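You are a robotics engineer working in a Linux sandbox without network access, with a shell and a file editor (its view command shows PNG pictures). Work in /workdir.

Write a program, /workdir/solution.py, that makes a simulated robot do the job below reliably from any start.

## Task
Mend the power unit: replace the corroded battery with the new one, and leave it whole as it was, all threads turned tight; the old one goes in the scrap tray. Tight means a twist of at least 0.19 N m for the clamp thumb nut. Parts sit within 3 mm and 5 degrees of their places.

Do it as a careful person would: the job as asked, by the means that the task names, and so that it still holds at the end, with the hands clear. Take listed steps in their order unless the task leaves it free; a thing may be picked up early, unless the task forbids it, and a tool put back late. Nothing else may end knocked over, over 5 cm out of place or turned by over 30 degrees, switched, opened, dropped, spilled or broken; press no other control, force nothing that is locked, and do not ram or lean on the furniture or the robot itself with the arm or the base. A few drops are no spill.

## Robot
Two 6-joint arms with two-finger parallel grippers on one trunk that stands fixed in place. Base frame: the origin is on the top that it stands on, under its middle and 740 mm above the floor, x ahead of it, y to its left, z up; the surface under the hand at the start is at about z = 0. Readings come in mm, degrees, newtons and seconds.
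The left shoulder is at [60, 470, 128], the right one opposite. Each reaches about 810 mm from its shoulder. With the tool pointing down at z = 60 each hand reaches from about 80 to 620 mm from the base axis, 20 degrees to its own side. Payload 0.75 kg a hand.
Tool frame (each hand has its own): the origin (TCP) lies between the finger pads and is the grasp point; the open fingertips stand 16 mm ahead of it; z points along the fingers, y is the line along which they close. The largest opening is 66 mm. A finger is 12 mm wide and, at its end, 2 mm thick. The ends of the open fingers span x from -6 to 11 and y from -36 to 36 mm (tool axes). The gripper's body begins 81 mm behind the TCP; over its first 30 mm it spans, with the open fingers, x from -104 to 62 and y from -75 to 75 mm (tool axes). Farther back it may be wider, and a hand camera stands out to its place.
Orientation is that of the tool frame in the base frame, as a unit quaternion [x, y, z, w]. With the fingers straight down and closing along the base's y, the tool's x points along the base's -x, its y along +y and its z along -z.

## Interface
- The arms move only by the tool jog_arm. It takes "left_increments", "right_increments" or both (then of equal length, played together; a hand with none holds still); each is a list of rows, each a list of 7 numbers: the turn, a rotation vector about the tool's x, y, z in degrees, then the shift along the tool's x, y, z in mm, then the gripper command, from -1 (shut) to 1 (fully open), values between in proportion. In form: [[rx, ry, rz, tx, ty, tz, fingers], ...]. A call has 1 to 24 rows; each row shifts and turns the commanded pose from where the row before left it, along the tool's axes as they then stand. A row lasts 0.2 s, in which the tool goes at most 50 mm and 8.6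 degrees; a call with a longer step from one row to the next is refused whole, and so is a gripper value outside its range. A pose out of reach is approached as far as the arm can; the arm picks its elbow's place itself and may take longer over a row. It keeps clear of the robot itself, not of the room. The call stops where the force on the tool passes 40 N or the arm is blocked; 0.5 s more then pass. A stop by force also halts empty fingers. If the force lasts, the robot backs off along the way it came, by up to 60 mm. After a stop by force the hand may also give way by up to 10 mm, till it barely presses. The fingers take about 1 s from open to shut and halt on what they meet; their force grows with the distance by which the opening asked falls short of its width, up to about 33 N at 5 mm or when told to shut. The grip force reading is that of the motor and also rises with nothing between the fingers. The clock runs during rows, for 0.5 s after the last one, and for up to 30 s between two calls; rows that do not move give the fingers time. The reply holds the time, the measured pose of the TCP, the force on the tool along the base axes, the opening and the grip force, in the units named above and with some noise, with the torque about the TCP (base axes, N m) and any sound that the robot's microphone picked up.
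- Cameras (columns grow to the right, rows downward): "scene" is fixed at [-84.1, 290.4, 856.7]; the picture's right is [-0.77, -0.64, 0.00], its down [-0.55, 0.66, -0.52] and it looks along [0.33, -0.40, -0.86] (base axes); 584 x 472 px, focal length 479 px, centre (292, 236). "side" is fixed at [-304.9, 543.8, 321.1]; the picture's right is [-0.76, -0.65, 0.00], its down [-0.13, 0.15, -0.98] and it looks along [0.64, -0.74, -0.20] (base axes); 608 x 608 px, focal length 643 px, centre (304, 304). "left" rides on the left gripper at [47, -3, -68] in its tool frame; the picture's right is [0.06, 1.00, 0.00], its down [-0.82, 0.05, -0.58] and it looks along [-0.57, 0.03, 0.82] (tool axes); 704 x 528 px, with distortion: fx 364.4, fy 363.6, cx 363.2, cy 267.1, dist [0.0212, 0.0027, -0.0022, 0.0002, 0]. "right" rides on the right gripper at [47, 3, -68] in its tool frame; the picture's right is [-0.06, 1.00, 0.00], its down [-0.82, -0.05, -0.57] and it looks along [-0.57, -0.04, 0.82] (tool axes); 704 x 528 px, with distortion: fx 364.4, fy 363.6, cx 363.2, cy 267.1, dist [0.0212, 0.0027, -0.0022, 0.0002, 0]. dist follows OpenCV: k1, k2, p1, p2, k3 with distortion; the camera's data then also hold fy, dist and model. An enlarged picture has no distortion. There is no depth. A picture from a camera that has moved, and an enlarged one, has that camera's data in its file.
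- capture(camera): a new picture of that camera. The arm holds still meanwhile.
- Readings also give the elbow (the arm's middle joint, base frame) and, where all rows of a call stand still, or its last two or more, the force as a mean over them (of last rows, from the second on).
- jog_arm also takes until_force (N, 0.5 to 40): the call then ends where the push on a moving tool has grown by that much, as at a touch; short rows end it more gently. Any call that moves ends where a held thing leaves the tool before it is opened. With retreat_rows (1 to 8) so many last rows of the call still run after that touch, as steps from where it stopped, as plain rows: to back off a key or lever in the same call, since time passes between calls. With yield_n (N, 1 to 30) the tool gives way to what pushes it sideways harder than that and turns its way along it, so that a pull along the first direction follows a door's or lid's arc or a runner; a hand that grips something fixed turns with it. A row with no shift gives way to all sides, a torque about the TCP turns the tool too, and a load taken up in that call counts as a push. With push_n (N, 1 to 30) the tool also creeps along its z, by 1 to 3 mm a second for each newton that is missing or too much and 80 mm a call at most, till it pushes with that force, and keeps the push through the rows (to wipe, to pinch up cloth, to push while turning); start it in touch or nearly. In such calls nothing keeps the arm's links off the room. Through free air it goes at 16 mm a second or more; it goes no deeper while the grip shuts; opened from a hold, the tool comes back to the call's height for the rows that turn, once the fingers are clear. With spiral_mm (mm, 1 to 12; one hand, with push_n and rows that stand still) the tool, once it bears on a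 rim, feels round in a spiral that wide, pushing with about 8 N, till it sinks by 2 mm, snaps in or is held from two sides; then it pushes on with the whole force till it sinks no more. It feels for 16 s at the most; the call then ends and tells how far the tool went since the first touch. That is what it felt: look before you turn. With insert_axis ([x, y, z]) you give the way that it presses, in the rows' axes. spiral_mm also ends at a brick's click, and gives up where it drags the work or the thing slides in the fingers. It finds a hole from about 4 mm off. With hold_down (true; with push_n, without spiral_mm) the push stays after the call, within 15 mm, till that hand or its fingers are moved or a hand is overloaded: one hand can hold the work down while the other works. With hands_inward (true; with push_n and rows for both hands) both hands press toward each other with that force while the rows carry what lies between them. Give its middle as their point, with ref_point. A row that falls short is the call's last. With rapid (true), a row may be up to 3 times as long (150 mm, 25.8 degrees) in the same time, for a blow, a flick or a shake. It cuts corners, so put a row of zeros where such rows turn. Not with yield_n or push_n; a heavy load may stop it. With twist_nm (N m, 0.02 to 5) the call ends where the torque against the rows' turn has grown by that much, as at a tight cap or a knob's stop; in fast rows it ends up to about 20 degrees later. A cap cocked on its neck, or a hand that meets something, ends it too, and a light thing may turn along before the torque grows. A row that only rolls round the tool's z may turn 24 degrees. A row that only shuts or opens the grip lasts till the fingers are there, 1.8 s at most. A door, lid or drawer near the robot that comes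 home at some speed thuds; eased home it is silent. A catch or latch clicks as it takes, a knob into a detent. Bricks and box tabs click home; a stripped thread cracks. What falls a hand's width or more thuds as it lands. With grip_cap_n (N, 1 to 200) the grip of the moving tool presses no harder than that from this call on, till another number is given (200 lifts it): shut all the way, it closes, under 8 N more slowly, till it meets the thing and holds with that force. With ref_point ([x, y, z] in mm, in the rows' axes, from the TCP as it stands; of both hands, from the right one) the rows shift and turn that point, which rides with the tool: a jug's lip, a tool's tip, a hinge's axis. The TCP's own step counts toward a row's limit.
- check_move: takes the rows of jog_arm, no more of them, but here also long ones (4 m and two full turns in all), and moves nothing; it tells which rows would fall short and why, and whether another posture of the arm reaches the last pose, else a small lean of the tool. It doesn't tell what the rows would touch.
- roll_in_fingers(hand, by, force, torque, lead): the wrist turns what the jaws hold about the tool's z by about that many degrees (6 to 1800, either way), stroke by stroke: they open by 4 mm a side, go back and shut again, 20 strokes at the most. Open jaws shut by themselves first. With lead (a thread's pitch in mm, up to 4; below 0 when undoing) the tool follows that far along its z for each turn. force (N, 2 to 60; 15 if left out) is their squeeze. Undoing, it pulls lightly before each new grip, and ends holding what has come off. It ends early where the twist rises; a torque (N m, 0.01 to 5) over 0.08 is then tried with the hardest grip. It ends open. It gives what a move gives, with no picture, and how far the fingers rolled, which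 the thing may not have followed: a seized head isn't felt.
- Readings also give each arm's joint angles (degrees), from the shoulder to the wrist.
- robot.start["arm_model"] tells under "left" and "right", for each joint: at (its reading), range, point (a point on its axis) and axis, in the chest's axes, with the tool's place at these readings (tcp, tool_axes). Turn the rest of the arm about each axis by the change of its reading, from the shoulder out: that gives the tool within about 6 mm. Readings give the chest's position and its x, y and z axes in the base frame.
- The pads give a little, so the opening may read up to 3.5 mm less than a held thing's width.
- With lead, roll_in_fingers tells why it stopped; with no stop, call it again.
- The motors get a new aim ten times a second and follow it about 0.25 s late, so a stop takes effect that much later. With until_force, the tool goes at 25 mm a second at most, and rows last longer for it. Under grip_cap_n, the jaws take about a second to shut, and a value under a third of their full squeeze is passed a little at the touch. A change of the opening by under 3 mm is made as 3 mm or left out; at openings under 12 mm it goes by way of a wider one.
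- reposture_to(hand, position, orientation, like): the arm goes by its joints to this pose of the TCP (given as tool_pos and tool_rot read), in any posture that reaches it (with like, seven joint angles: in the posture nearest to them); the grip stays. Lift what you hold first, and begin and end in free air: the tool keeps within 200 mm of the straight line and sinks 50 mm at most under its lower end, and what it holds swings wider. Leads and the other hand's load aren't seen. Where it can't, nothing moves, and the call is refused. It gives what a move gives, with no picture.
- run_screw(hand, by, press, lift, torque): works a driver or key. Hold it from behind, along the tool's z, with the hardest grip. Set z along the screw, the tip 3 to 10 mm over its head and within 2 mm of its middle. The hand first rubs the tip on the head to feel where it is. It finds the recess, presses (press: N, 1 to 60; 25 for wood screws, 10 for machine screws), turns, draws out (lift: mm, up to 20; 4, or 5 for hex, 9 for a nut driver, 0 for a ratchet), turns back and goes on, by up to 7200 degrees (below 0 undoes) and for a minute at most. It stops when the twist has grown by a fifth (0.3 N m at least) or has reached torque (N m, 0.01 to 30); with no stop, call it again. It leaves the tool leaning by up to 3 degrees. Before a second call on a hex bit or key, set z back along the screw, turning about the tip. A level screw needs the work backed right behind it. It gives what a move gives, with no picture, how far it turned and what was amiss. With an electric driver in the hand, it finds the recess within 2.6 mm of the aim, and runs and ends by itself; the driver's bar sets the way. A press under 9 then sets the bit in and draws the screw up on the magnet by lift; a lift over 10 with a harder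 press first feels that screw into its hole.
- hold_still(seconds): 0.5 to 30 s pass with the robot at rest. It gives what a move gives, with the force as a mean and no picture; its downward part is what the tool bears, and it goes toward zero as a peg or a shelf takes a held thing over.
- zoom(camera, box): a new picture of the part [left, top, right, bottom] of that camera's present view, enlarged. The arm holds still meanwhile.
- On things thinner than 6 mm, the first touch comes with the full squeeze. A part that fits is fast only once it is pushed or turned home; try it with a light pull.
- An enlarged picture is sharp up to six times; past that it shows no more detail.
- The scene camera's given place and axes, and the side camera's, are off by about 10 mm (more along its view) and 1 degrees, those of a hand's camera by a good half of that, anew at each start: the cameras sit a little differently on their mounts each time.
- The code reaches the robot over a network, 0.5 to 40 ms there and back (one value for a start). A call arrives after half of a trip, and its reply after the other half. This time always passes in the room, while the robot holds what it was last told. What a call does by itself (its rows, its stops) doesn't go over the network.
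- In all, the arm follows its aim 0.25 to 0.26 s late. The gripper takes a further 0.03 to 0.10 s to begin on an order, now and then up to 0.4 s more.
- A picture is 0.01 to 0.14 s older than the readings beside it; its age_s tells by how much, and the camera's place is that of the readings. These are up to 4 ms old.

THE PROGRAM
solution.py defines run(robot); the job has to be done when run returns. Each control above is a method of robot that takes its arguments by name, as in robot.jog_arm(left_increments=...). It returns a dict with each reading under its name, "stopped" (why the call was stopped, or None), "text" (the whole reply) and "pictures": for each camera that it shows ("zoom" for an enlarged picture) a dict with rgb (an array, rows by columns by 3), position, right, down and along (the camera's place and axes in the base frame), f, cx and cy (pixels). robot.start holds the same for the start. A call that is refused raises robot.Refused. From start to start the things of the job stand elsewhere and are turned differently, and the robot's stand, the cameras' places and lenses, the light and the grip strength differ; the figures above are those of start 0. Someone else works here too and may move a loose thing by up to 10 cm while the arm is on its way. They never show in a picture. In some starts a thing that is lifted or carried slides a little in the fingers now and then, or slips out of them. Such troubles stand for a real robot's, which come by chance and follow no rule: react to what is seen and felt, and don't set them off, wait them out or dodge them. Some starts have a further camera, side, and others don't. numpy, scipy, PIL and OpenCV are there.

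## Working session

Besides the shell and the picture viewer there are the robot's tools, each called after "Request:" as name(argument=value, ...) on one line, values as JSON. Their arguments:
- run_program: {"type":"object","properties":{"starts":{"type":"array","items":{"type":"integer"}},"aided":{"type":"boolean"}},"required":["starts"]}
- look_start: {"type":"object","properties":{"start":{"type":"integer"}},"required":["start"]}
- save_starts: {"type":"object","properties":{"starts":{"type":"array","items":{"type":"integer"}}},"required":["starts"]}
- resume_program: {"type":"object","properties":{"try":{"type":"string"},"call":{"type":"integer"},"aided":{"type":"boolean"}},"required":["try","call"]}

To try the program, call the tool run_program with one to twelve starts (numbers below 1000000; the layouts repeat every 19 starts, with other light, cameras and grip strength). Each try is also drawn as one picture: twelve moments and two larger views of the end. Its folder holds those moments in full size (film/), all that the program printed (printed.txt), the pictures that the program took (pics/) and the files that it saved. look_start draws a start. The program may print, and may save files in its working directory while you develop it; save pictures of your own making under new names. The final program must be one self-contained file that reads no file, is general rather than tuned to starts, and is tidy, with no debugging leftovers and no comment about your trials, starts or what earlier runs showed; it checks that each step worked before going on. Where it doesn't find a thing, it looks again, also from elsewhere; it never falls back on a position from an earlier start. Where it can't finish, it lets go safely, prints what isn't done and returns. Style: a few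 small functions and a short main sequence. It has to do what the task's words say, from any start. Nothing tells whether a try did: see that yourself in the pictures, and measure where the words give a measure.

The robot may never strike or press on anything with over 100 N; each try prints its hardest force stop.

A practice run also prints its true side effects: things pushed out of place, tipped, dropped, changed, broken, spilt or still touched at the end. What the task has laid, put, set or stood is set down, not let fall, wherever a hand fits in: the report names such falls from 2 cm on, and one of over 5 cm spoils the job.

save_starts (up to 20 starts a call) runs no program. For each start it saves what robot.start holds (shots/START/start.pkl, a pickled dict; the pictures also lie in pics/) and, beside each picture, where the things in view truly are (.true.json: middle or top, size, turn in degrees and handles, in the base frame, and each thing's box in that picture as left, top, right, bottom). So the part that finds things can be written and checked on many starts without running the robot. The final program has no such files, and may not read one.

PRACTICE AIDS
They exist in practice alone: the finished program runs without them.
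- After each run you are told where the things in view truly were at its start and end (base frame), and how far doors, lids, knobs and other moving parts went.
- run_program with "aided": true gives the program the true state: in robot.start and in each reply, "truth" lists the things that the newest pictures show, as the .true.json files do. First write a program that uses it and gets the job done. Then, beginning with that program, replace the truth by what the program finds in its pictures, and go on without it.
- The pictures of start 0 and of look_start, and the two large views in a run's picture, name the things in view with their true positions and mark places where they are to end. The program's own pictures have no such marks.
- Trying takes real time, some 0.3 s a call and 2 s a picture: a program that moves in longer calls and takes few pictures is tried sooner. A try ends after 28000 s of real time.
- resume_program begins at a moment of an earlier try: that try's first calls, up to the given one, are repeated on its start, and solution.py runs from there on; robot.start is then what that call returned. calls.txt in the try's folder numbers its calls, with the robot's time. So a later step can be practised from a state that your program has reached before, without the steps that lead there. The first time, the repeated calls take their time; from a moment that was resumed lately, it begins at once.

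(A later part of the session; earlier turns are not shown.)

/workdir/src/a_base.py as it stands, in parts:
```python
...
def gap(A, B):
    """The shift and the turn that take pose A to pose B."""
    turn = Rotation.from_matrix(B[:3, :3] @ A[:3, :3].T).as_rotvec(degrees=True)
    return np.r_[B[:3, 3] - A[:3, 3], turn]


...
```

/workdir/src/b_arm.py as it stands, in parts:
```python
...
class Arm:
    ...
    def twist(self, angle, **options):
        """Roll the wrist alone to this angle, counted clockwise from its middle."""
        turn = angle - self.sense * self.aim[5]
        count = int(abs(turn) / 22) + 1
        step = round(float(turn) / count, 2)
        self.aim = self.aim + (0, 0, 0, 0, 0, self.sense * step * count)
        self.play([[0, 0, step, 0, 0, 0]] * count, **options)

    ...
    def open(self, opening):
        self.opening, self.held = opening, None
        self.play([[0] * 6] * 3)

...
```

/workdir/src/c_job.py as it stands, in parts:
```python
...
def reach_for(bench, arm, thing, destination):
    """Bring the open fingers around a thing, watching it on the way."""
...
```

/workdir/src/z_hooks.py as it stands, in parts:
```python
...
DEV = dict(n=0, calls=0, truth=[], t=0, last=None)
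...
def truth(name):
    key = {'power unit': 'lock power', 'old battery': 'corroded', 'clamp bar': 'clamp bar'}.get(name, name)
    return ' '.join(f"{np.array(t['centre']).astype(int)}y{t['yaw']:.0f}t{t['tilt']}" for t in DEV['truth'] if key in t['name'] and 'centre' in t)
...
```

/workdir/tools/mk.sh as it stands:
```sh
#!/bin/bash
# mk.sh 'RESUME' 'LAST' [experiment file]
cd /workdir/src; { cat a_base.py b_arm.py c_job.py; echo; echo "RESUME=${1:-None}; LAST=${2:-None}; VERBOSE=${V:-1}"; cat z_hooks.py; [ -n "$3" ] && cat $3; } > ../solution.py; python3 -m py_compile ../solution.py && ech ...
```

```bash
cd /workdir; cat runs/031_start0/printed.txt | cut -c1-220
```

```text
140     [-0.21 -0.79 17.43] w 23.7 q -24.8 lag 0.02 F [-2.1, -3.0, 0.7] [0.06, -0.07, 0.06] [213 -12  75]y-97t0 [ 212 -148   75]y72t0 [212 -81  64]y-90t0
145     [-0.30 -0.79 17.42] w 23.7 q -19.6 lag -0.18 F [-1.2, -4.7, -0.3] [0.16, 0.07, 0.02] [213 -12  75]y-97t0 [ 212 -148   75]y67t0 [212 -81  64]y-90t0
150     [-0.40 -0.83 17.39] w 23.7 q -14.7 lag -0.06 F [-0.4, -3.8, -0.7] [0.05, 0.25, 0.0] [213 -12  75]y-97t0 [ 212 -148   75]y62t0 [212 -81  64]y-90t0
155     [-0.41 -0.82 17.42] w 23.7 q -9.6 lag -0.17 F [-0.1, -3.4, 0.6] [0.03, 0.17, 0.01] [213 -12  75]y-97t0 [ 212 -148   75]y57t0 [212 -81  64]y-90t0
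160     [-0.50 -0.80 17.41] w 23.7 q -4.7 lag -0.07 F [-0.8, -2.5, 0.1] [0.13, 0.16, 0.03] [213 -12  75]y-97t0 [ 212 -148   75]y52t0 [212 -81  64]y-90t0
165     [-0.51 -0.69 17.43] w 23.7 q 0.3 lag -0.03 F [-1.2, -2.8, 0.8] [0.02, 0.18, 0.01] [213 -12  75]y-97t0 [ 212 -148   75]y47t0 [212 -81  64]y-90t0
170     [-0.60 -0.73 17.39] w 23.7 q 5.1 lag 0.12 F [-0.8, -2.3, -0.5] [-0.03, 0.19, 0.06] [213 -12  75]y-97t0 [ 212 -148   75]y42t0 [212 -81  64]y-90t0
175     [-0.71 -0.60 17.51] w 23.7 q 10.4 lag -0.18 F [-0.8, -2.5, 0.0] [0.05, 0.27, 0.1] [213 -12  75]y-97t0 [ 212 -148   75]y37t0 [212 -81  64]y-90t0
180     [-0.72 -0.50 17.51] w 23.7 q 15.2 lag 0.03 F [-1.6, -3.0, 0.1] [0.18, 0.13, 0.1] [213 -12  75]y-97t0 [ 212 -148   75]y32t0 [212 -81  64]y-90t0
185     [-0.71 -0.52 17.48] w 23.7 q 20.0 lag 0.30 F [-2.2, -3.0, -0.9] [0.17, 0.17, 0.15] [213 -12  75]y-97t0 [ 212 -148   75]y28t0 [212 -81  64]y-90t0
190     [-0.81 -0.42 17.48] w 23.7 q 24.7 lag 0.57 F [-0.8, -2.2, 0.2] [-0.02, 0.2, 0.15] [213 -12  75]y-97t0 [ 212 -148   75]y23t0 [212 -81  64]y-90t0
195     [-0.81 -0.43 17.48] w 23.7 q 29.9 lag 0.33 F [-1.9, -2.7, 0.2] [0.16, 0.17, 0.11] [213 -12  75]y-97t0 [ 212 -148   75]y18t0 [212 -81  64]y-90t0
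200     [-0.93 -0.30 17.51] w 23.7 q 34.8 lag 0.52 F [-1.8, -2.1, -0.4] [0.17, 0.15, 0.16] [213 -12  75]y-97t0 [ 212 -148   75]y13t0 [212 -81  64]y-90t0
205     [-0.92 -0.30 17.40] w 23.7 q 40.0 lag 0.22 F [-1.8, -1.1, 0.3] [0.07, 0.13, 0.19] [213 -12  75]y-97t0 [ 212 -148   75]y8t0 [212 -81  64]y-90t0
210     [-0.92 -0.21 17.38] w 23.7 q 44.9 lag 0.38 F [-1.7, -1.7, -0.2] [0.11, 0.14, 0.19] [213 -12  75]y-97t0 [ 212 -148   75]y3t0 [212 -81  64]y-90t0
215     [-0.93 -0.21 17.41] w 23.7 q 49.6 lag 0.66 F [-1.5, 0.7, -0.6] [0.04, 0.19, 0.22] [213 -12  75]y-97t0 [ 212 -148   75]y-2t0 [212 -81  64]y-90t0
220     [-0.93 -0.12 17.39] w 23.7 q 54.7 lag 0.54 F [-0.6, -0.3, 0.0] [0.14, 0.09, 0.21] [213 -12  75]y-97t0 [ 212 -148   75]y-7t0 [212 -81  64]y-90t0
225     [-0.94 -0.01 17.31] w 23.7 q 59.6 lag 0.67 F [-1.7, -1.3, 0.3] [0.07, 0.1, 0.21] [213 -12  75]y-97t0 [ 212 -148   75]y-12t0 [212 -81  64]y-90t0
230     [-0.94  0.02 17.31] w 23.7 q 64.3 lag 0.98 F [-0.9, 0.6, -0.2] [0.07, 0.08, 0.24] [213 -12  75]y-97t0 [ 212 -148   75]y-16t0 [212 -81  64]y-90t0
235     [-0.95  0.12 17.32] w 23.7 q 69.4 lag 0.84 F [-0.7, 0.7, -0.2] [-0.16, 0.09, 0.25] [213 -12  75]y-97t0 [ 212 -148   75]y-21t0 [212 -81  64]y-90t0
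240     [-0.94  0.19 17.30] w 23.7 q 74.2 lag 1.07 F [-0.5, 1.9, -0.3] [-0.12, 0.05, 0.26] [213 -12  75]y-97t0 [ 212 -148   75]y-26t0 [212 -81  64]y-90t0
245     [-0.75  0.18 17.31] w 24.1 q 79.8 lag 0.47 F [-0.1, 0.8, 0.5] [-0.08, 0.04, 0.09] [213 -12  75]y-97t0 [ 212 -148   75]y-31t0 [212 -81  64]y-90t0
250     [-0.45  0.22 17.33] w 23.7 q 85.0 lag 0.22 F [-0.9, -1.9, -1.1] [-0.01, 0.08, 0.07] [213 -12  75]y-96t0 [ 212 -148   75]y-33t0 [212 -81  64]y-90t0
255     [-0.23 -0.09 17.42] w 23.7 q 90.2 lag 0.08 F [0.8, -2.2, -0.5] [0.04, -0.01, 0.01] [213 -12  75]y-96t0 [ 212 -148   75]y-33t0 [212 -81  64]y-90t0
260     [ 0.07 -0.17 17.44] w 22.9 q 95.3 lag -0.01 F [-1.8, -3.0, -0.3] [-0.05, 0.03, 0.04] [213 -12  75]y-96t0 [ 212 -148   75]y-33t0 [212 -81  64]y-90t0
265     [ 0.08 -0.28 17.42] w 22.9 q 100.2 lag 0.05 F [0.4, -2.1, 0.6] [0.0, 0.09, 0.05] [213 -12  75]y-96t0 [ 212 -148   75]y-37t0 [212 -81  64]y-90t0
270     [ 0.07 -0.26 17.35] w 22.9 q 105.3 lag -0.06 F [-2.2, -2.7, 0.0] [0.04, 0.03, 0.07] [213 -12  75]y-96t0 [ 212 -148   75]y-42t0 [212 -81  64]y-90t0
275     [ 0.08 -0.27 17.33] w 22.9 q 110.2 lag 0.09 F [1.3, 0.0, -0.5] [-0.08, 0.03, 0.01] [213 -12  75]y-96t0 [ 212 -148   75]y-47t0 [212 -81  64]y-90t0
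280     [ 0.07 -0.35 17.36] w 22.9 q 115.3 lag -0.08 F [1.3, -1.5, 0.1] [-0.08, 0.19, 0.09] [213 -12  75]y-96t0 [ 212 -148   75]y-52t0 [212 -81  64]y-90t0
open    [-0.46  0.23 17.35] w 34.0 q 115.7 lag -0.46 F [0.8, 1.0, 0.2] [-0.09, 0.1, 0.03] [213 -12  75]y-96t0 [ 212 -148   75]y-52t0 [212 -81  64]y-90t0
back    [ 1.18 -0.34 17.58] w 34.0 q -28.7 lag -1.27 F [0.6, 1.0, 0.2] [-0.04, -0.03, 0.03] [213 -12  75]y-96t0 [ 212 -148   75]y-52t0 [212 -81  64]y-90t0
shut    [-0.24  0.03 17.23] w 22.9 q -29.5 lag -0.49 F [-2.8, -3.1, 0.6] [0.17, -0.07, -0.05] [213 -12  75]y-96t0 [ 212 -148   75]y-52t0 [212 -81  64]y-90t0
-27     [-0.14  0.01 17.23] w 22.9 q -27.9 lag 0.94 F [1.0, 1.8, 1.3] [-0.13, 0.0, 0.29] [213 -12  75]y-96t0 [ 212 -148   75]y-52t0 [212 -81  64]y-90t0
-24     [-0.05  0.08 17.28] w 22.9 q -25.2 lag 1.20 F [-1.1, -0.8, 0.2] [0.13, 0.02, 0.33] [213 -12  75]y-96t0 [ 212 -148   75]y-52t0 [212 -81  64]y-90t0
-21     [-0.06 -0.01 17.29] w 22.9 q -22.8 lag 1.84 F [0.5, -1.6, 1.0] [0.03, -0.04, 0.51] [213 -12  75]y-96t0 [ 212 -148   75]y-52t0 [212 -81  64]y-90t0
open    [ 0.16 -0.15 17.36] w 34.0 q -20.7 lag -0.29 F [-0.2, 0.0, -0.3] [-0.01, -0.03, 0.03] [213 -12  75]y-96t0 [ 212 -148   75]y-52t0 [212 -81  64]y-90t0
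back    [ 0.46 -0.15 17.47] w 34.0 q -22.0 lag -1.00 F [0.5, 0.2, 0.2] [-0.08, 0.11, 0.0] [213 -12  75]y-96t0 [ 212 -148   75]y-52t0 [212 -81  64]y-90t0
shut    [-0.04 -0.03 17.56] w 22.9 q -22.3 lag -0.69 F [-1.3, -3.4, -0.6] [0.23, 0.07, 0.03] [213 -12  75]y-96t0 [ 212 -148   75]y-52t0 [212 -81  64]y-90t0
-20     [-0.03 -0.14 17.56] w 22.9 q -21.9 lag 1.94 F [-0.4, -2.3, 0.7] [0.15, 0.01, 0.5] [213 -12  75]y-96t0 [ 212 -148   75]y-52t0 [212 -81  64]y-90t0
-17     [-0.19 -0.66 17.72] w 23.3 q -18.5 lag 1.51 F [-1.1, -6.0, 1.3] [0.09, 0.06, 0.43] [213 -12  75]y-96t0 [ 212 -148   75]y-52t0 [212 -81  64]y-90t0
-14     [-0.37 -1.13 17.72] w 23.7 q -15.5 lag 1.49 F [-2.2, -5.3, 1.4] [0.07, -0.03, 0.45] [213 -12  75]y-96t0 [ 212 -148   75]y-52t0 [212 -81  64]y-90t0
-11     [-0.34 -1.76 17.60] w 23.7 q -12.7 lag 1.65 F [-2.3, -7.1, 8.9] [0.03, 0.06, 0.5] [213 -12  75]y-96t0 [ 212 -148   75]y-52t0 [212 -81  64]y-90t0
-8      [-0.52 -2.09 17.57] w 23.7 q -9.7 lag 1.66 F [-2.7, -7.0, 6.2] [0.06, 0.02, 0.44] [213 -12  75]y-96t0 [ 212 -148   75]y-52t0 [212 -81  64]y-90t0
-5      [-1.17 -2.72 17.39] w 23.3 q -5.9 lag 0.88 F [-4.9, -10.0, 5.1] [0.11, 0.09, 0.24] [213 -12  75]y-96t0 [ 212 -148   75]y-52t0 [212 -81  64]y-90t0
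-2      [-1.57 -3.14 17.29] w 23.3 q -2.7 lag 0.75 F [-3.9, -9.0, 7.0] [-0.01, 0.12, 0.23] [213 -12  75]y-96t0 [ 212 -148   75]y-52t0 [212 -81  64]y-90t0
open    [ 0.44 -1.54 17.38] w 34.0 q -1.8 lag -0.19 F [0.2, -0.3, 0.0] [-0.14, 0.07, 0.04] [213 -12  75]y-96t0 [ 212 -148   75]y-52t0 [212 -81  64]y-90t0
back    [-0.10 -1.01 17.43] w 34.0 q -15.1 lag -0.92 F [0.4, 0.3, 0.0] [-0.15, 0.07, -0.03] [213 -12  75]y-96t0 [ 212 -148   75]y-52t0 [212 -81  64]y-90t0
shut    [-0.30 -0.62 17.40] w 23.7 q -15.4 lag -0.62 F [-1.7, -1.8, 0.4] [0.02, 0.13, -0.06] [213 -12  75]y-96t0 [ 212 -148   75]y-52t0 [212 -81  64]y-90t0
-13     [-0.42 -0.65 17.56] w 23.7 q -14.0 lag 1.02 F [-2.1, -4.4, 0.6] [0.13, 0.05, 0.36] [213 -12  75]y-96t0 [ 212 -148   75]y-52t0 [212 -81  64]y-90t0
-10     [-0.41 -0.49 17.62] w 23.7 q -11.4 lag 1.43 F [-1.6, -2.5, 0.1] [-0.04, -0.01, 0.36] [213 -12  75]y-96t0 [ 212 -148   75]y-52t0 [212 -81  64]y-90t0
-7      [-0.31 -0.32 17.59] w 23.7 q -7.9 lag 0.88 F [-0.9, -0.4, 0.7] [-0.08, 0.1, 0.25] [213 -12  75]y-96t0 [ 212 -148   75]y-52t0 [212 -81  64]y-90t0
-4      [-0.33 -0.16 17.65] w 23.7 q -4.7 lag 0.74 F [-1.3, -2.3, -0.5] [0.1, 0.02, 0.21] [213 -12  75]y-96t0 [ 212 -148   75]y-52t0 [212 -81  64]y-90t0
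-1      [-0.24 -0.17 17.65] w 23.7 q -1.3 lag 0.28 F [-1.5, -2.7, 0.1] [0.15, 0.04, 0.13] [213 -12  75]y-96t0 [ 212 -148   75]y-52t0 [212 -81  64]y-90t0
2       [-0.23 -0.09 17.72] w 23.7 q 1.4 lag 0.55 F [-1.4, -0.8, 0.3] [-0.01, 0.0, 0.14] [213 -12  75]y-96t0 [ 212 -148   75]y-52t0 [212 -81  64]y-90t0
5       [-0.33  0.01 17.83] w 22.9 q 5.0 lag 0.02 F [-0.8, -1.4, 0.1] [0.08, 0.04, 0.06] [213 -12  75]y-96t0 [ 212 -148   75]y-52t0 [212 -81  64]y-90t0
8       [-0.34  0.04 17.84] w 22.9 q 7.6 lag 0.35 F [0.8, -1.1, 0.6] [0.03, 0.08, 0.18] [213 -12  75]y-96t0 [ 212 -148   75]y-52t0 [212 -81  64]y-90t0
11      [-0.24  0.04 17.85] w 22.9 q 9.8 lag 1.20 F [0.6, -0.2, 1.2] [-0.1, 0.07, 0.32] [213 -12  75]y-96t0 [ 212 -148   75]y-52t0 [212 -81  64]y-90t0
14      [-0.25 -0.01 17.89] w 22.9 q 12.7 lag 1.28 F [0.1, -1.7, 1.3] [0.16, 0.0, 0.41] [213 -12  75]y-96t0 [ 212 -148   75]y-52t0 [212 -81  64]y-90t0
17      [-0.33 -0.14 17.86] w 22.9 q 15.0 lag 1.97 F [-1.1, -3.2, 2.4] [0.11, 0.05, 0.53] [213 -12  75]y-96t0 [ 212 -148   75]y-52t0 [212 -81  64]y-90t0
open    [-0.42 -0.19 17.82] w 34.0 q 17.1 lag -0.11 F [0.0, 0.2, 0.4] [-0.03, -0.03, 0.04] [213 -12  75]y-96t0 [ 212 -148   75]y-52t0 [212 -81  64]y-90t0
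shut    [-0.04  0.03 17.85] w 23.7 q 30.4 lag -0.37 F [-0.4, -2.9, 0.4] [0.21, 0.01, 0.07] [213 -12  75]y-96t0 [ 212 -148   75]y-52t0 [212 -81  64]y-90t0
27      [  0.15   0.21  17.85] w 23.7 q 28.9 lag -1.93 F [0.0, 2.4, 0.4] [-0.13, 0.09, -0.27] [213 -12  75]y-96t0 [ 212 -148   75]y-52t0 [212 -81  64]y-90t0
24      [  0.15   0.23  17.85] w 23.7 q 26.1 lag -2.06 F [-1.1, 0.7, 0.2] [0.0, 0.07, -0.26] [213 -12  75]y-96t0 [ 212 -148   75]y-52t0 [212 -81  64]y-90t0
21      [  0.05   0.32  17.85] w 23.7 q 22.7 lag -1.66 F [0.5, 1.2, 0.2] [-0.14, -0.01, -0.19] [213 -12  75]y-96t0 [ 212 -148   75]y-52t0 [212 -81  64]y-90t0
18      [  0.05   0.31  17.85] w 23.7 q 19.4 lag -1.44 F [0.7, 0.6, -0.3] [0.04, 0.07, -0.18] [213 -12  75]y-96t0 [ 212 -148   75]y-52t0 [212 -81  64]y-90t0
15      [  0.04   0.36  17.88] w 23.3 q 16.5 lag -1.53 F [-1.6, 0.2, -0.5] [0.06, -0.02, -0.14] [213 -12  75]y-96t0 [ 212 -148   75]y-52t0 [212 -81  64]y-90t0
12      [  0.04   0.24  17.88] w 22.9 q 12.9 lag -0.86 F [-0.4, -3.2, 3.3] [0.14, -0.05, -0.07] [213 -12  75]y-96t0 [ 212 -148   75]y-52t0 [212 -81  64]y-90t0
9       [  0.05   0.29  17.93] w 22.9 q 10.2 lag -1.19 F [0.3, -0.5, 0.2] [-0.02, -0.03, -0.19] [213 -12  75]y-96t0 [ 212 -148   75]y-52t0 [212 -81  64]y-90t0
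6       [  0.05   0.49  17.92] w 22.9 q 8.3 lag -2.28 F [-0.2, 0.8, 0.1] [-0.07, 0.08, -0.33] [213 -12  75]y-96t0 [ 212 -148   75]y-52t0 [212 -81  64]y-90t0
3       [-0.05  0.35 17.91] w 22.9 q 5.9 lag -2.87 F [-2.0, -2.3, 0.8] [0.04, -0.05, -0.54] [213 -12  75]y-96t0 [ 212 -148   75]y-52t0 [212 -81  64]y-90t0
0       [-0.42 -0.05 17.88] w 22.9 q 2.8 lag -2.81 F [-1.6, -2.4, 0.8] [0.05, -0.06, -0.52] [213 -12  75]y-96t0 [ 212 -148   75]y-52t0 [212 -81  64]y-90t0
-3      [-0.60 -0.43 17.88] w 23.3 q 0.0 lag -3.04 F [-3.1, -3.5, 2.9] [0.1, -0.03, -0.52] [213 -12  75]y-96t0 [ 212 -148   75]y-52t0 [212 -81  64]y-90t0
-6      [-0.86 -1.16 17.84] w 23.7 q -3.6 lag -2.41 F [-2.6, -7.7, 3.7] [0.04, -0.09, -0.5] [213 -12  75]y-96t0 [ 212 -148   75]y-52t0 [212 -81  64]y-90t0
-9      [-0.93 -1.59 17.80] w 23.7 q -6.2 lag -2.76 F [-4.3, -5.9, 8.1] [0.03, 0.01, -0.53] [213 -12  75]y-96t0 [ 212 -148   75]y-51t0 [212 -81  64]y-90t0
-12     [-0.81 -2.07 17.80] w 23.7 q -9.2 lag -2.78 F [-4.5, -9.4, 10.5] [0.08, -0.15, -0.5] [213 -12  75]y-96t0 [ 212 -148   75]y-51t0 [212 -81  64]y-90t0
-15     [-0.77 -2.77 18.00] w 23.3 q -13.3 lag -1.75 F [-4.2, -9.9, 9.9] [0.07, -0.19, -0.35] [213 -12  75]y-96t0 [ 212 -148   75]y-51t0 [212 -81  64]y-90t0
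-18     [-0.44 -3.56 18.01] w 22.9 q -16.3 lag -1.75 F [-4.1, -11.9, 7.4] [0.08, -0.11, -0.31] [213 -12  75]y-96t0 [ 212 -148   75]y-51t0 [212 -81  64]y-90t0
```

```bash
cd /workdir; cat > src/x1.py <<'EOF'
def experiment(bench):
    np.set_printoptions(precision=2, suppress=True, linewidth=220, sign=' ', floatmode='fixed')
    arm = bench.arms[0]; r = bench.robot; nut = bench.nuts[0]; seat = bench.unit.pose @ nut.seat
    reach_for(bench, arm, nut, nut.pose)
    def say(tag):
        rep = DEV['reply']
        print('%-7s' % tag, gap(seat, arm.pose)[:3], 'w', arm.width, 'q %.1f lag %.2f' % (arm.sense * arm.q[5], arm.sense * (arm.aim[5] - arm.q[5])), 'Fz', arm.force[2], 'T', rep['right_torque'][2], truth('thumb nut'), truth('clamp bar'))
    arm.open(34); arm.twist(60); arm.open(0); say('shut')
    for a in [*range(58, 44, -2), *range(40, -100, -10)]:
        arm.twist(a); say('%.0f' % a)
        if norm(gap(seat, arm.pose)[:2]) > 4.5: break
    arm.open(34); arm.twist(-100); arm.open(0); say('shut')
    for a in [*range(-90, -20, 10), *range(-20, 160, 5)]:
        arm.twist(a); say('%.0f' % a)
        if norm(gap(seat, arm.pose)[:2]) > 4.5: break
    arm.open(34); arm.twist(60); arm.open(0); say('shut')
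    for a in [*range(58, 44, -2), *range(40, -60, -10)]:
        arm.twist(a); say('%.0f' % a)
        if norm(gap(seat, arm.pose)[:2]) > 4.5: break
EOF
tools/mk.sh '("017_start0","nut0")' None x1.py
```

```text
built
```

Request:
resume_program(try="017_start0", call=107, aided=true)

```text
start 0: the program ran to its end; ended at 234 s after 95 calls; force stops 0; side effects: pu bar is still touched; pu nut1 is still touched; picture: runs/032_start0/film.png
truly, at the start (base frame, mm): new battery middle [218.0, 176.0, 28.0], turned 94.0 degrees; battery clamp bar middle [213.0, -80.0, 64.0], turned -90.0 degrees; clamp thumb nut middle [213.0, -12.0, 75.0], turned -90.0 degrees; clamp thumb nut middle [213.0, -148.0, 75.0], turned -90.0 degrees; battery connector middle [242.0, -80.0, 72.0], turned -90.0 degrees; corroded battery middle [213.0, -80.0, 35.0], turned -90.0 degrees; scrap tray top [251.0, -340.0, 4.0], turned -90.0 degrees; lock power unit middle [241.0, -50.0, 39.0], turned -90.0 degrees; leaflet middle [501.0, -3.0, 133.0], turned -98.0 degrees; scrap tray middle [251.0, -340.0, 15.0], turned -90.0 degrees
truly, at the end (base frame, mm): new battery middle [122.0, -67.0, 28.0], turned -90.0 degrees; battery clamp bar middle [213.0, -79.0, 64.0], turned -90.0 degrees; clamp thumb nut middle [213.0, -12.0, 75.0], turned -90.0 degrees; clamp thumb nut middle [212.0, -148.0, 75.0], turned 6.0 degrees; battery connector middle [131.0, -173.0, 13.0], turned -89.0 degrees; corroded battery middle [213.0, -80.0, 35.0], turned -90.0 degrees; scrap tray top [251.0, -340.0, 4.0], turned -90.0 degrees; lock power unit middle [241.0, -50.0, 39.0], turned -90.0 degrees; scrap tray middle [251.0, -340.0, 15.0], turned -90.0 degrees; leaflet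 middle [501.0, -3.0, 133.0], turned -98.0 degrees; terminal block middle [586.0, 530.0, 8.0], turned -83.0 degrees; sealed screw tub middle [646.0, 430.0, 32.0], turned -86.0 degrees
48   75]y-90t0 [213 -79  64]y-90t0
85      [-5.00 -0.07 16.94] w 22.2 q 83.2 lag 1.83 Fz 5.4 T 0.1 [213 -12  75]y-90t0 [ 212 -148   75]y-90t0 [213 -79  64]y-90t0
shut    [ 0.78 -1.94 17.02] w 23.7 q 59.9 lag 0.08 Fz 4.7 T -0.01 [213 -12  75]y-90t0 [ 212 -148   75]y-90t0 [213 -79  64]y-90t0
58      [ 0.78 -1.83 17.02] w 23.7 q 58.8 lag -0.82 Fz 3.7 T -0.24 [213 -12  75]y-90t0 [ 212 -148   75]y-90t0 [213 -79  64]y-90t0
56      [ 0.89 -1.85 17.00] w 23.7 q 56.7 lag -0.66 Fz 2.4 T -0.19 [213 -12  75]y-90t0 [ 212 -148   75]y-90t0 [213 -79  64]y-90t0
54      [ 0.99 -1.85 17.00] w 23.3 q 54.7 lag -0.70 Fz 4.2 T -0.16 [213 -12  75]y-90t0 [ 212 -148   75]y-90t0 [213 -79  64]y-90t0
52      [ 0.90 -1.98 16.97] w 22.9 q 52.5 lag -0.55 Fz 6.0 T -0.09 [213 -12  75]y-90t0 [ 212 -148   75]y-90t0 [213 -79  64]y-90t0
50      [ 0.80 -1.97 16.97] w 22.9 q 50.7 lag -0.67 Fz 6.7 T -0.19 [213 -12  75]y-90t0 [ 212 -148   75]y-90t0 [213 -79  64]y-90t0
48      [ 0.80 -1.97 16.98] w 22.9 q 48.9 lag -0.94 Fz 5.9 T -0.28 [213 -12  75]y-90t0 [ 212 -148   75]y-90t0 [213 -79  64]y-90t0
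46      [ 0.71 -2.00 16.95] w 22.9 q 47.3 lag -1.34 Fz 9.1 T -0.33 [213 -12  75]y-90t0 [ 212 -148   75]y-90t0 [213 -79  64]y-90t0
40      [ 0.80 -1.95 16.99] w 22.9 q 41.7 lag -1.70 Fz 6.8 T -0.35 [213 -12  75]y-90t0 [ 212 -148   75]y-85t0 [213 -79  64]y-90t0
30      [ 0.91 -1.97 16.97] w 22.9 q 31.1 lag -1.10 Fz 10.4 T -0.24 [213 -12  75]y-90t0 [ 212 -148   75]y-75t0 [213 -79  64]y-90t0
20      [ 0.79 -1.98 17.09] w 22.9 q 20.3 lag -0.27 Fz 9.2 T -0.08 [213 -12  75]y-90t0 [ 212 -148   75]y-64t0 [213 -79  64]y-90t0
10      [ 0.90 -1.94 17.09] w 22.9 q 10.4 lag -0.38 Fz 8.5 T -0.06 [213 -12  75]y-90t0 [ 212 -148   75]y-54t0 [213 -79  64]y-90t0
0       [ 0.90 -2.04 17.10] w 22.9 q 0.7 lag -0.74 Fz 9.4 T -0.07 [213 -12  75]y-90t0 [ 212 -148   75]y-44t0 [213 -79  64]y-90t0
-10     [ 0.89 -2.01 17.13] w 22.9 q -9.4 lag -0.63 Fz 8.3 T -0.04 [213 -12  75]y-90t0 [ 212 -148   75]y-34t0 [213 -79  64]y-90t0
-20     [ 0.90 -2.03 17.11] w 22.9 q -19.6 lag -0.44 Fz 7.9 T -0.03 [213 -12  75]y-90t0 [ 212 -148   75]y-24t0 [213 -79  64]y-90t0
-30     [ 1.00 -2.00 17.13] w 22.9 q -29.7 lag -0.29 Fz 6.7 T 0.0 [213 -12  75]y-90t0 [ 212 -148   75]y-14t0 [213 -79  64]y-90t0
-40     [ 1.00 -2.01 17.22] w 22.9 q -39.8 lag -0.25 Fz 6.5 T -0.03 [213 -12  75]y-90t0 [ 212 -148   75]y-4t0 [213 -79  64]y-90t0
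-50     [ 1.00 -2.03 17.22] w 22.9 q -49.6 lag -0.44 Fz 6.7 T -0.02 [213 -12  75]y-90t0 [ 212 -148   75]y6t0 [213 -79  64]y-90t0
```

```bash
cd /workdir; cat runs/032_start0/printed.txt | cut -c1-220 | head -75
```

```text
  L001 #111 power uni q0.91 d [ 2.46 -1.61  0.55 -0.01 -0.03 -0.21] at [220.37 -82.31   0.16   0.06  -0.07  -0.60] [241 -50  39]y-90t0
   settle right 11 [-0.16 -0.25 -0.42 -0.34  0.01 -0.10]
  L002 #124 power uni q0.92 d [-1.15  0.10 -0.45 -0.03 -0.03  0.09] at [219.22 -82.20  -0.29   0.03  -0.10  -0.51] [241 -50  39]y-90t0
   settle right 2 [ 0.20  0.70 -1.08 -0.09 -0.02  0.09]
shut    [-1.89 -2.11 16.80] w 23.3 q 59.9 lag 0.12 Fz 7.4 T -0.08 [213 -12  75]y-90t0 [ 212 -148   75]y-90t0 [213 -80  64]y-90t0
58      [-1.88 -2.25 16.77] w 23.3 q 58.7 lag -0.72 Fz 10.2 T -0.22 [213 -12  75]y-90t0 [ 212 -148   75]y-90t0 [213 -80  64]y-90t0
56      [-1.67 -2.33 16.77] w 22.9 q 56.9 lag -0.92 Fz 7.9 T -0.21 [213 -12  75]y-90t0 [ 212 -148   75]y-90t0 [213 -80  64]y-90t0
54      [-1.37 -2.44 16.89] w 22.9 q 54.6 lag -0.65 Fz 3.6 T -0.26 [213 -12  75]y-90t0 [ 212 -148   75]y-90t0 [213 -80  64]y-90t0
52      [-0.97 -2.44 16.89] w 22.9 q 52.6 lag -0.65 Fz 4.5 T -0.19 [213 -12  75]y-90t0 [ 212 -148   75]y-90t0 [213 -80  64]y-90t0
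50      [-0.67 -2.44 16.90] w 22.9 q 50.5 lag -0.55 Fz 4.7 T -0.22 [213 -12  75]y-90t0 [ 212 -148   75]y-90t0 [213 -80  64]y-90t0
48      [-0.38 -2.34 16.91] w 22.9 q 48.9 lag -0.90 Fz 7.2 T -0.29 [213 -12  75]y-90t0 [ 212 -148   75]y-90t0 [213 -80  64]y-90t0
46      [-0.19 -2.31 16.95] w 22.9 q 47.3 lag -1.33 Fz 6.7 T -0.33 [213 -12  75]y-90t0 [ 212 -148   75]y-90t0 [213 -80  64]y-90t0
40      [-0.07 -2.65 17.12] w 22.9 q 41.6 lag -1.64 Fz 4.4 T -0.35 [213 -12  75]y-90t0 [ 212 -148   75]y-86t0 [213 -80  64]y-90t0
30      [ 0.03 -2.68 17.16] w 22.9 q 31.2 lag -1.17 Fz 5.5 T -0.26 [213 -12  75]y-90t0 [ 212 -148   75]y-75t0 [213 -80  64]y-90t0
20      [ 0.14 -2.88 17.16] w 22.9 q 20.9 lag -0.85 Fz 6.0 T -0.18 [213 -12  75]y-90t0 [ 212 -148   75]y-65t0 [213 -80  64]y-90t0
10      [ 0.25 -3.11 17.14] w 22.9 q 10.2 lag -0.23 Fz 5.1 T -0.13 [213 -12  75]y-90t0 [ 212 -148   75]y-55t0 [213 -80  64]y-90t0
0       [ 0.45 -3.10 16.95] w 22.9 q 0.3 lag -0.33 Fz 7.9 T -0.06 [213 -12  75]y-90t0 [ 212 -148   75]y-45t0 [213 -80  64]y-90t0
-10     [ 0.66 -3.18 17.06] w 22.9 q -9.9 lag -0.10 Fz 7.8 T -0.06 [213 -12  75]y-90t0 [ 212 -148   75]y-34t0 [213 -80  64]y-90t0
-20     [ 0.84 -3.12 17.12] w 22.9 q -19.5 lag -0.48 Fz 5.8 T -0.03 [213 -12  75]y-90t0 [ 212 -148   75]y-25t0 [213 -80  64]y-90t0
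-30     [ 0.95 -3.21 17.12] w 22.9 q -29.6 lag -0.45 Fz 6.3 T -0.06 [213 -12  75]y-90t0 [ 212 -148   75]y-15t0 [213 -80  64]y-90t0
-40     [ 1.35 -3.29 17.13] w 22.9 q -39.5 lag -0.47 Fz 2.7 T -0.08 [213 -12  75]y-90t0 [ 212 -148   75]y-5t0 [213 -80  64]y-90t0
-50     [ 1.54 -3.17 17.16] w 22.9 q -49.4 lag -0.61 Fz 5.2 T 0.0 [213 -12  75]y-90t0 [ 212 -148   75]y5t0 [213 -80  64]y-90t0
-60     [ 1.74 -3.09 17.15] w 22.9 q -59.6 lag -0.38 Fz 6.7 T 0.0 [213 -12  75]y-90t0 [ 212 -148   75]y15t0 [212 -80  64]y-91t0
-70     [ 1.72 -2.68 17.16] w 22.9 q -69.8 lag -0.19 Fz 6.9 T 0.03 [213 -12  75]y-90t0 [ 212 -148   75]y26t0 [212 -80  64]y-91t0
-80     [ 1.81 -2.56 17.17] w 22.9 q -79.5 lag -0.52 Fz 7.7 T -0.03 [213 -12  75]y-90t0 [ 212 -148   75]y35t0 [212 -80  64]y-91t0
-90     [ 1.90 -2.45 17.20] w 22.9 q -89.6 lag -0.40 Fz 7.5 T -0.04 [213 -12  75]y-90t0 [ 212 -148   75]y46t0 [212 -80  64]y-91t0
shut    [ 1.37 -2.08 16.89] w 23.7 q -100.2 lag 0.16 Fz 6.5 T -0.01 [213 -12  75]y-90t0 [ 212 -148   75]y46t0 [212 -79  64]y-90t0
-90     [ 1.28 -2.17 16.89] w 23.7 q -90.9 lag 0.91 Fz 4.3 T 0.03 [213 -12  75]y-90t0 [ 212 -148   75]y37t0 [212 -79  64]y-90t0
-80     [ 1.40 -2.38 16.96] w 23.7 q -80.5 lag 0.50 Fz 5.3 T 0.05 [213 -12  75]y-90t0 [ 212 -148   75]y26t0 [212 -79  64]y-90t0
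-70     [ 1.41 -2.53 16.82] w 23.7 q -71.1 lag 1.14 Fz 9.3 T 0.11 [213 -12  75]y-90t0 [ 212 -148   75]y17t0 [212 -79  64]y-90t0
-60     [ 1.31 -2.53 16.83] w 23.7 q -61.0 lag 1.05 Fz 5.3 T 0.06 [213 -12  75]y-90t0 [ 212 -148   75]y7t0 [212 -79  64]y-90t0
-50     [ 1.21 -2.60 16.84] w 23.7 q -50.7 lag 0.72 Fz 1.2 T 0.03 [213 -12  75]y-90t0 [ 212 -148   75]y-3t0 [212 -79  64]y-91t0
-40     [ 1.11 -2.60 16.85] w 23.7 q -40.9 lag 0.91 Fz 4.1 T 0.08 [213 -12  75]y-90t0 [ 212 -148   75]y-13t0 [212 -79  64]y-91t0
-30     [ 1.01 -2.60 16.83] w 23.7 q -30.5 lag 0.54 Fz 4.4 T 0.03 [213 -12  75]y-90t0 [ 212 -148   75]y-23t0 [212 -79  64]y-91t0
-20     [ 0.92 -2.63 16.71] w 23.7 q -20.6 lag 0.55 Fz 2.3 T 0.04 [213 -12  75]y-90t0 [ 212 -148   75]y-34t0 [212 -79  64]y-91t0
-15     [ 0.90 -2.58 16.75] w 23.7 q -15.2 lag 0.20 Fz 6.1 T 0.01 [213 -12  75]y-90t0 [ 212 -148   75]y-39t0 [212 -79  64]y-91t0
-10     [ 0.91 -2.62 16.73] w 23.7 q -10.4 lag 0.37 Fz 3.6 T 0.01 [213 -12  75]y-90t0 [ 212 -148   75]y-44t0 [212 -79  64]y-91t0
-5      [ 0.92 -2.62 16.71] w 23.7 q -5.8 lag 0.82 Fz 3.0 T 0.07 [213 -12  75]y-90t0 [ 212 -148   75]y-48t0 [212 -79  64]y-91t0
0       [ 0.80 -2.50 16.73] w 23.7 q -1.0 lag 1.02 Fz 3.4 T 0.12 [213 -12  75]y-90t0 [ 212 -148   75]y-53t0 [212 -79  64]y-91t0
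5       [ 0.81 -2.49 16.72] w 23.7 q 4.2 lag 0.82 Fz 4.8 T 0.15 [213 -12  75]y-90t0 [ 212 -148   75]y-58t0 [212 -79  64]y-91t0
10      [ 0.79 -2.46 16.77] w 23.7 q 9.1 lag 0.92 Fz 3.3 T 0.21 [213 -12  75]y-90t0 [ 212 -148   75]y-63t0 [212 -79  64]y-91t0
15      [ 0.70 -2.50 16.73] w 23.7 q 13.6 lag 1.37 Fz 4.7 T 0.28 [213 -12  75]y-90t0 [ 212 -148   75]y-68t0 [212 -79  64]y-91t0
20      [ 0.70 -2.50 16.74] w 23.7 q 18.5 lag 1.52 Fz 5.4 T 0.28 [213 -12  75]y-90t0 [ 212 -148   75]y-72t0 [212 -79  64]y-91t0
25      [ 0.51 -2.43 16.81] w 23.3 q 24.0 lag 0.99 Fz 7.6 T 0.1 [213 -12  75]y-90t0 [ 212 -148   75]y-74t0 [212 -79  64]y-91t0
30      [ 0.40 -2.22 16.91] w 22.9 q 28.6 lag 1.41 Fz 7.5 T 0.22 [213 -12  75]y-90t0 [ 212 -148   75]y-75t0 [212 -79  64]y-90t0
35      [ 0.30 -2.22 16.90] w 22.9 q 33.5 lag 1.53 Fz 6.4 T 0.25 [213 -12  75]y-90t0 [ 212 -148   75]y-78t0 [213 -79  64]y-90t0
40      [ 0.20 -2.13 16.90] w 22.9 q 38.3 lag 1.74 Fz 8.1 T 0.34 [213 -12  75]y-90t0 [ 212 -148   75]y-82t0 [213 -79  64]y-90t0
45      [ 0.19 -2.09 16.92] w 22.9 q 43.4 lag 1.59 Fz 8.5 T 0.37 [213 -12  75]y-90t0 [ 212 -148   75]y-86t0 [213 -79  64]y-90t0
50      [ 0.09 -2.01 16.91] w 22.9 q 48.2 lag 1.82 Fz 6.3 T 0.35 [213 -12  75]y-90t0 [ 212 -148   75]y-90t0 [213 -79  64]y-90t0
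55      [ 0.10 -2.12 16.90] w 22.9 q 52.5 lag 2.47 Fz 9.0 T 0.5 [213 -12  75]y-90t0 [ 212 -148   75]y-90t0 [213 -79  64]y-90t0
60      [-0.60 -2.34 16.88] w 23.3 q 57.3 lag 2.72 Fz 8.5 T 0.5 [213 -12  75]y-90t0 [ 212 -148   75]y-90t0 [213 -79  64]y-90t0
65      [-1.70 -2.09 16.92] w 23.7 q 62.8 lag 2.23 Fz 10.6 T 0.32 [213 -12  75]y-90t0 [ 212 -148   75]y-90t0 [213 -79  64]y-90t0
70      [-2.91 -1.65 16.96] w 22.9 q 69.1 lag 0.92 Fz 3.8 T 0.14 [213 -12  75]y-90t0 [ 212 -148   75]y-90t0 [213 -79  64]y-90t0
75      [-3.96 -0.72 16.97] w 22.6 q 73.9 lag 1.07 Fz 10.5 T 0.25 [213 -12  75]y-90t0 [ 212 -148   75]y-90t0 [213 -79  64]y-90t0
80      [-4.48 -0.44 16.86] w 22.6 q 78.4 lag 1.59 Fz 2.7 T 0.2 [213 -12  75]y-90t0 [ 212 -148   75]y-90t0 [213 -79  64]y-90t0
85      [-5.00 -0.07 16.94] w 22.2 q 83.2 lag 1.83 Fz 5.4 T 0.1 [213 -12  75]y-90t0 [ 212 -148   75]y-90t0 [213 -79  64]y-90t0
shut    [ 0.78 -1.94 17.02] w 23.7 q 59.9 lag 0.08 Fz 4.7 T -0.01 [213 -12  75]y-90t0 [ 212 -148   75]y-90t0 [213 -79  64]y-90t0
58      [ 0.78 -1.83 17.02] w 23.7 q 58.8 lag -0.82 Fz 3.7 T -0.24 [213 -12  75]y-90t0 [ 212 -148   75]y-90t0 [213 -79  64]y-90t0
56      [ 0.89 -1.85 17.00] w 23.7 q 56.7 lag -0.66 Fz 2.4 T -0.19 [213 -12  75]y-90t0 [ 212 -148   75]y-90t0 [213 -79  64]y-90t0
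54      [ 0.99 -1.85 17.00] w 23.3 q 54.7 lag -0.70 Fz 4.2 T -0.16 [213 -12  75]y-90t0 [ 212 -148   75]y-90t0 [213 -79  64]y-90t0
52      [ 0.90 -1.98 16.97] w 22.9 q 52.5 lag -0.55 Fz 6.0 T -0.09 [213 -12  75]y-90t0 [ 212 -148   75]y-90t0 [213 -79  64]y-90t0
50      [ 0.80 -1.97 16.97] w 22.9 q 50.7 lag -0.67 Fz 6.7 T -0.19 [213 -12  75]y-90t0 [ 212 -148   75]y-90t0 [213 -79  64]y-90t0
48      [ 0.80 -1.97 16.98] w 22.9 q 48.9 lag -0.94 Fz 5.9 T -0.28 [213 -12  75]y-90t0 [ 212 -148   75]y-90t0 [213 -79  64]y-90t0
46      [ 0.71 -2.00 16.95] w 22.9 q 47.3 lag -1.34 Fz 9.1 T -0.33 [213 -12  75]y-90t0 [ 212 -148   75]y-90t0 [213 -79  64]y-90t0
40      [ 0.80 -1.95 16.99] w 22.9 q 41.7 lag -1.70 Fz 6.8 T -0.35 [213 -12  75]y-90t0 [ 212 -148   75]y-85t0 [213 -79  64]y-90t0
30      [ 0.91 -1.97 16.97] w 22.9 q 31.1 lag -1.10 Fz 10.4 T -0.24 [213 -12  75]y-90t0 [ 212 -148   75]y-75t0 [213 -79  64]y-90t0
20      [ 0.79 -1.98 17.09] w 22.9 q 20.3 lag -0.27 Fz 9.2 T -0.08 [213 -12  75]y-90t0 [ 212 -148   75]y-64t0 [213 -79  64]y-90t0
10      [ 0.90 -1.94 17.09] w 22.9 q 10.4 lag -0.38 Fz 8.5 T -0.06 [213 -12  75]y-90t0 [ 212 -148   75]y-54t0 [213 -79  64]y-90t0
0       [ 0.90 -2.04 17.10] w 22.9 q 0.7 lag -0.74 Fz 9.4 T -0.07 [213 -12  75]y-90t0 [ 212 -148   75]y-44t0 [213 -79  64]y-90t0
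-10     [ 0.89 -2.01 17.13] w 22.9 q -9.4 lag -0.63 Fz 8.3 T -0.04 [213 -12  75]y-90t0 [ 212 -148   75]y-34t0 [213 -79  64]y-90t0
-20     [ 0.90 -2.03 17.11] w 22.9 q -19.6 lag -0.44 Fz 7.9 T -0.03 [213 -12  75]y-90t0 [ 212 -148   75]y-24t0 [213 -79  64]y-90t0
-30     [ 1.00 -2.00 17.13] w 22.9 q -29.7 lag -0.29 Fz 6.7 T 0.0 [213 -12  75]y-90t0 [ 212 -148   75]y-14t0 [213 -79  64]y-90t0
-40     [ 1.00 -2.01 17.22] w 22.9 q -39.8 lag -0.25 Fz 6.5 T -0.03 [213 -12  75]y-90t0 [ 212 -148   75]y-4t0 [213 -79  64]y-90t0
-50     [ 1.00 -2.03 17.22] w 22.9 q -49.6 lag -0.44 Fz 6.7 T -0.02 [213 -12  75]y-90t0 [ 212 -148   75]y6t0 [213 -79  64]y-90t0
```

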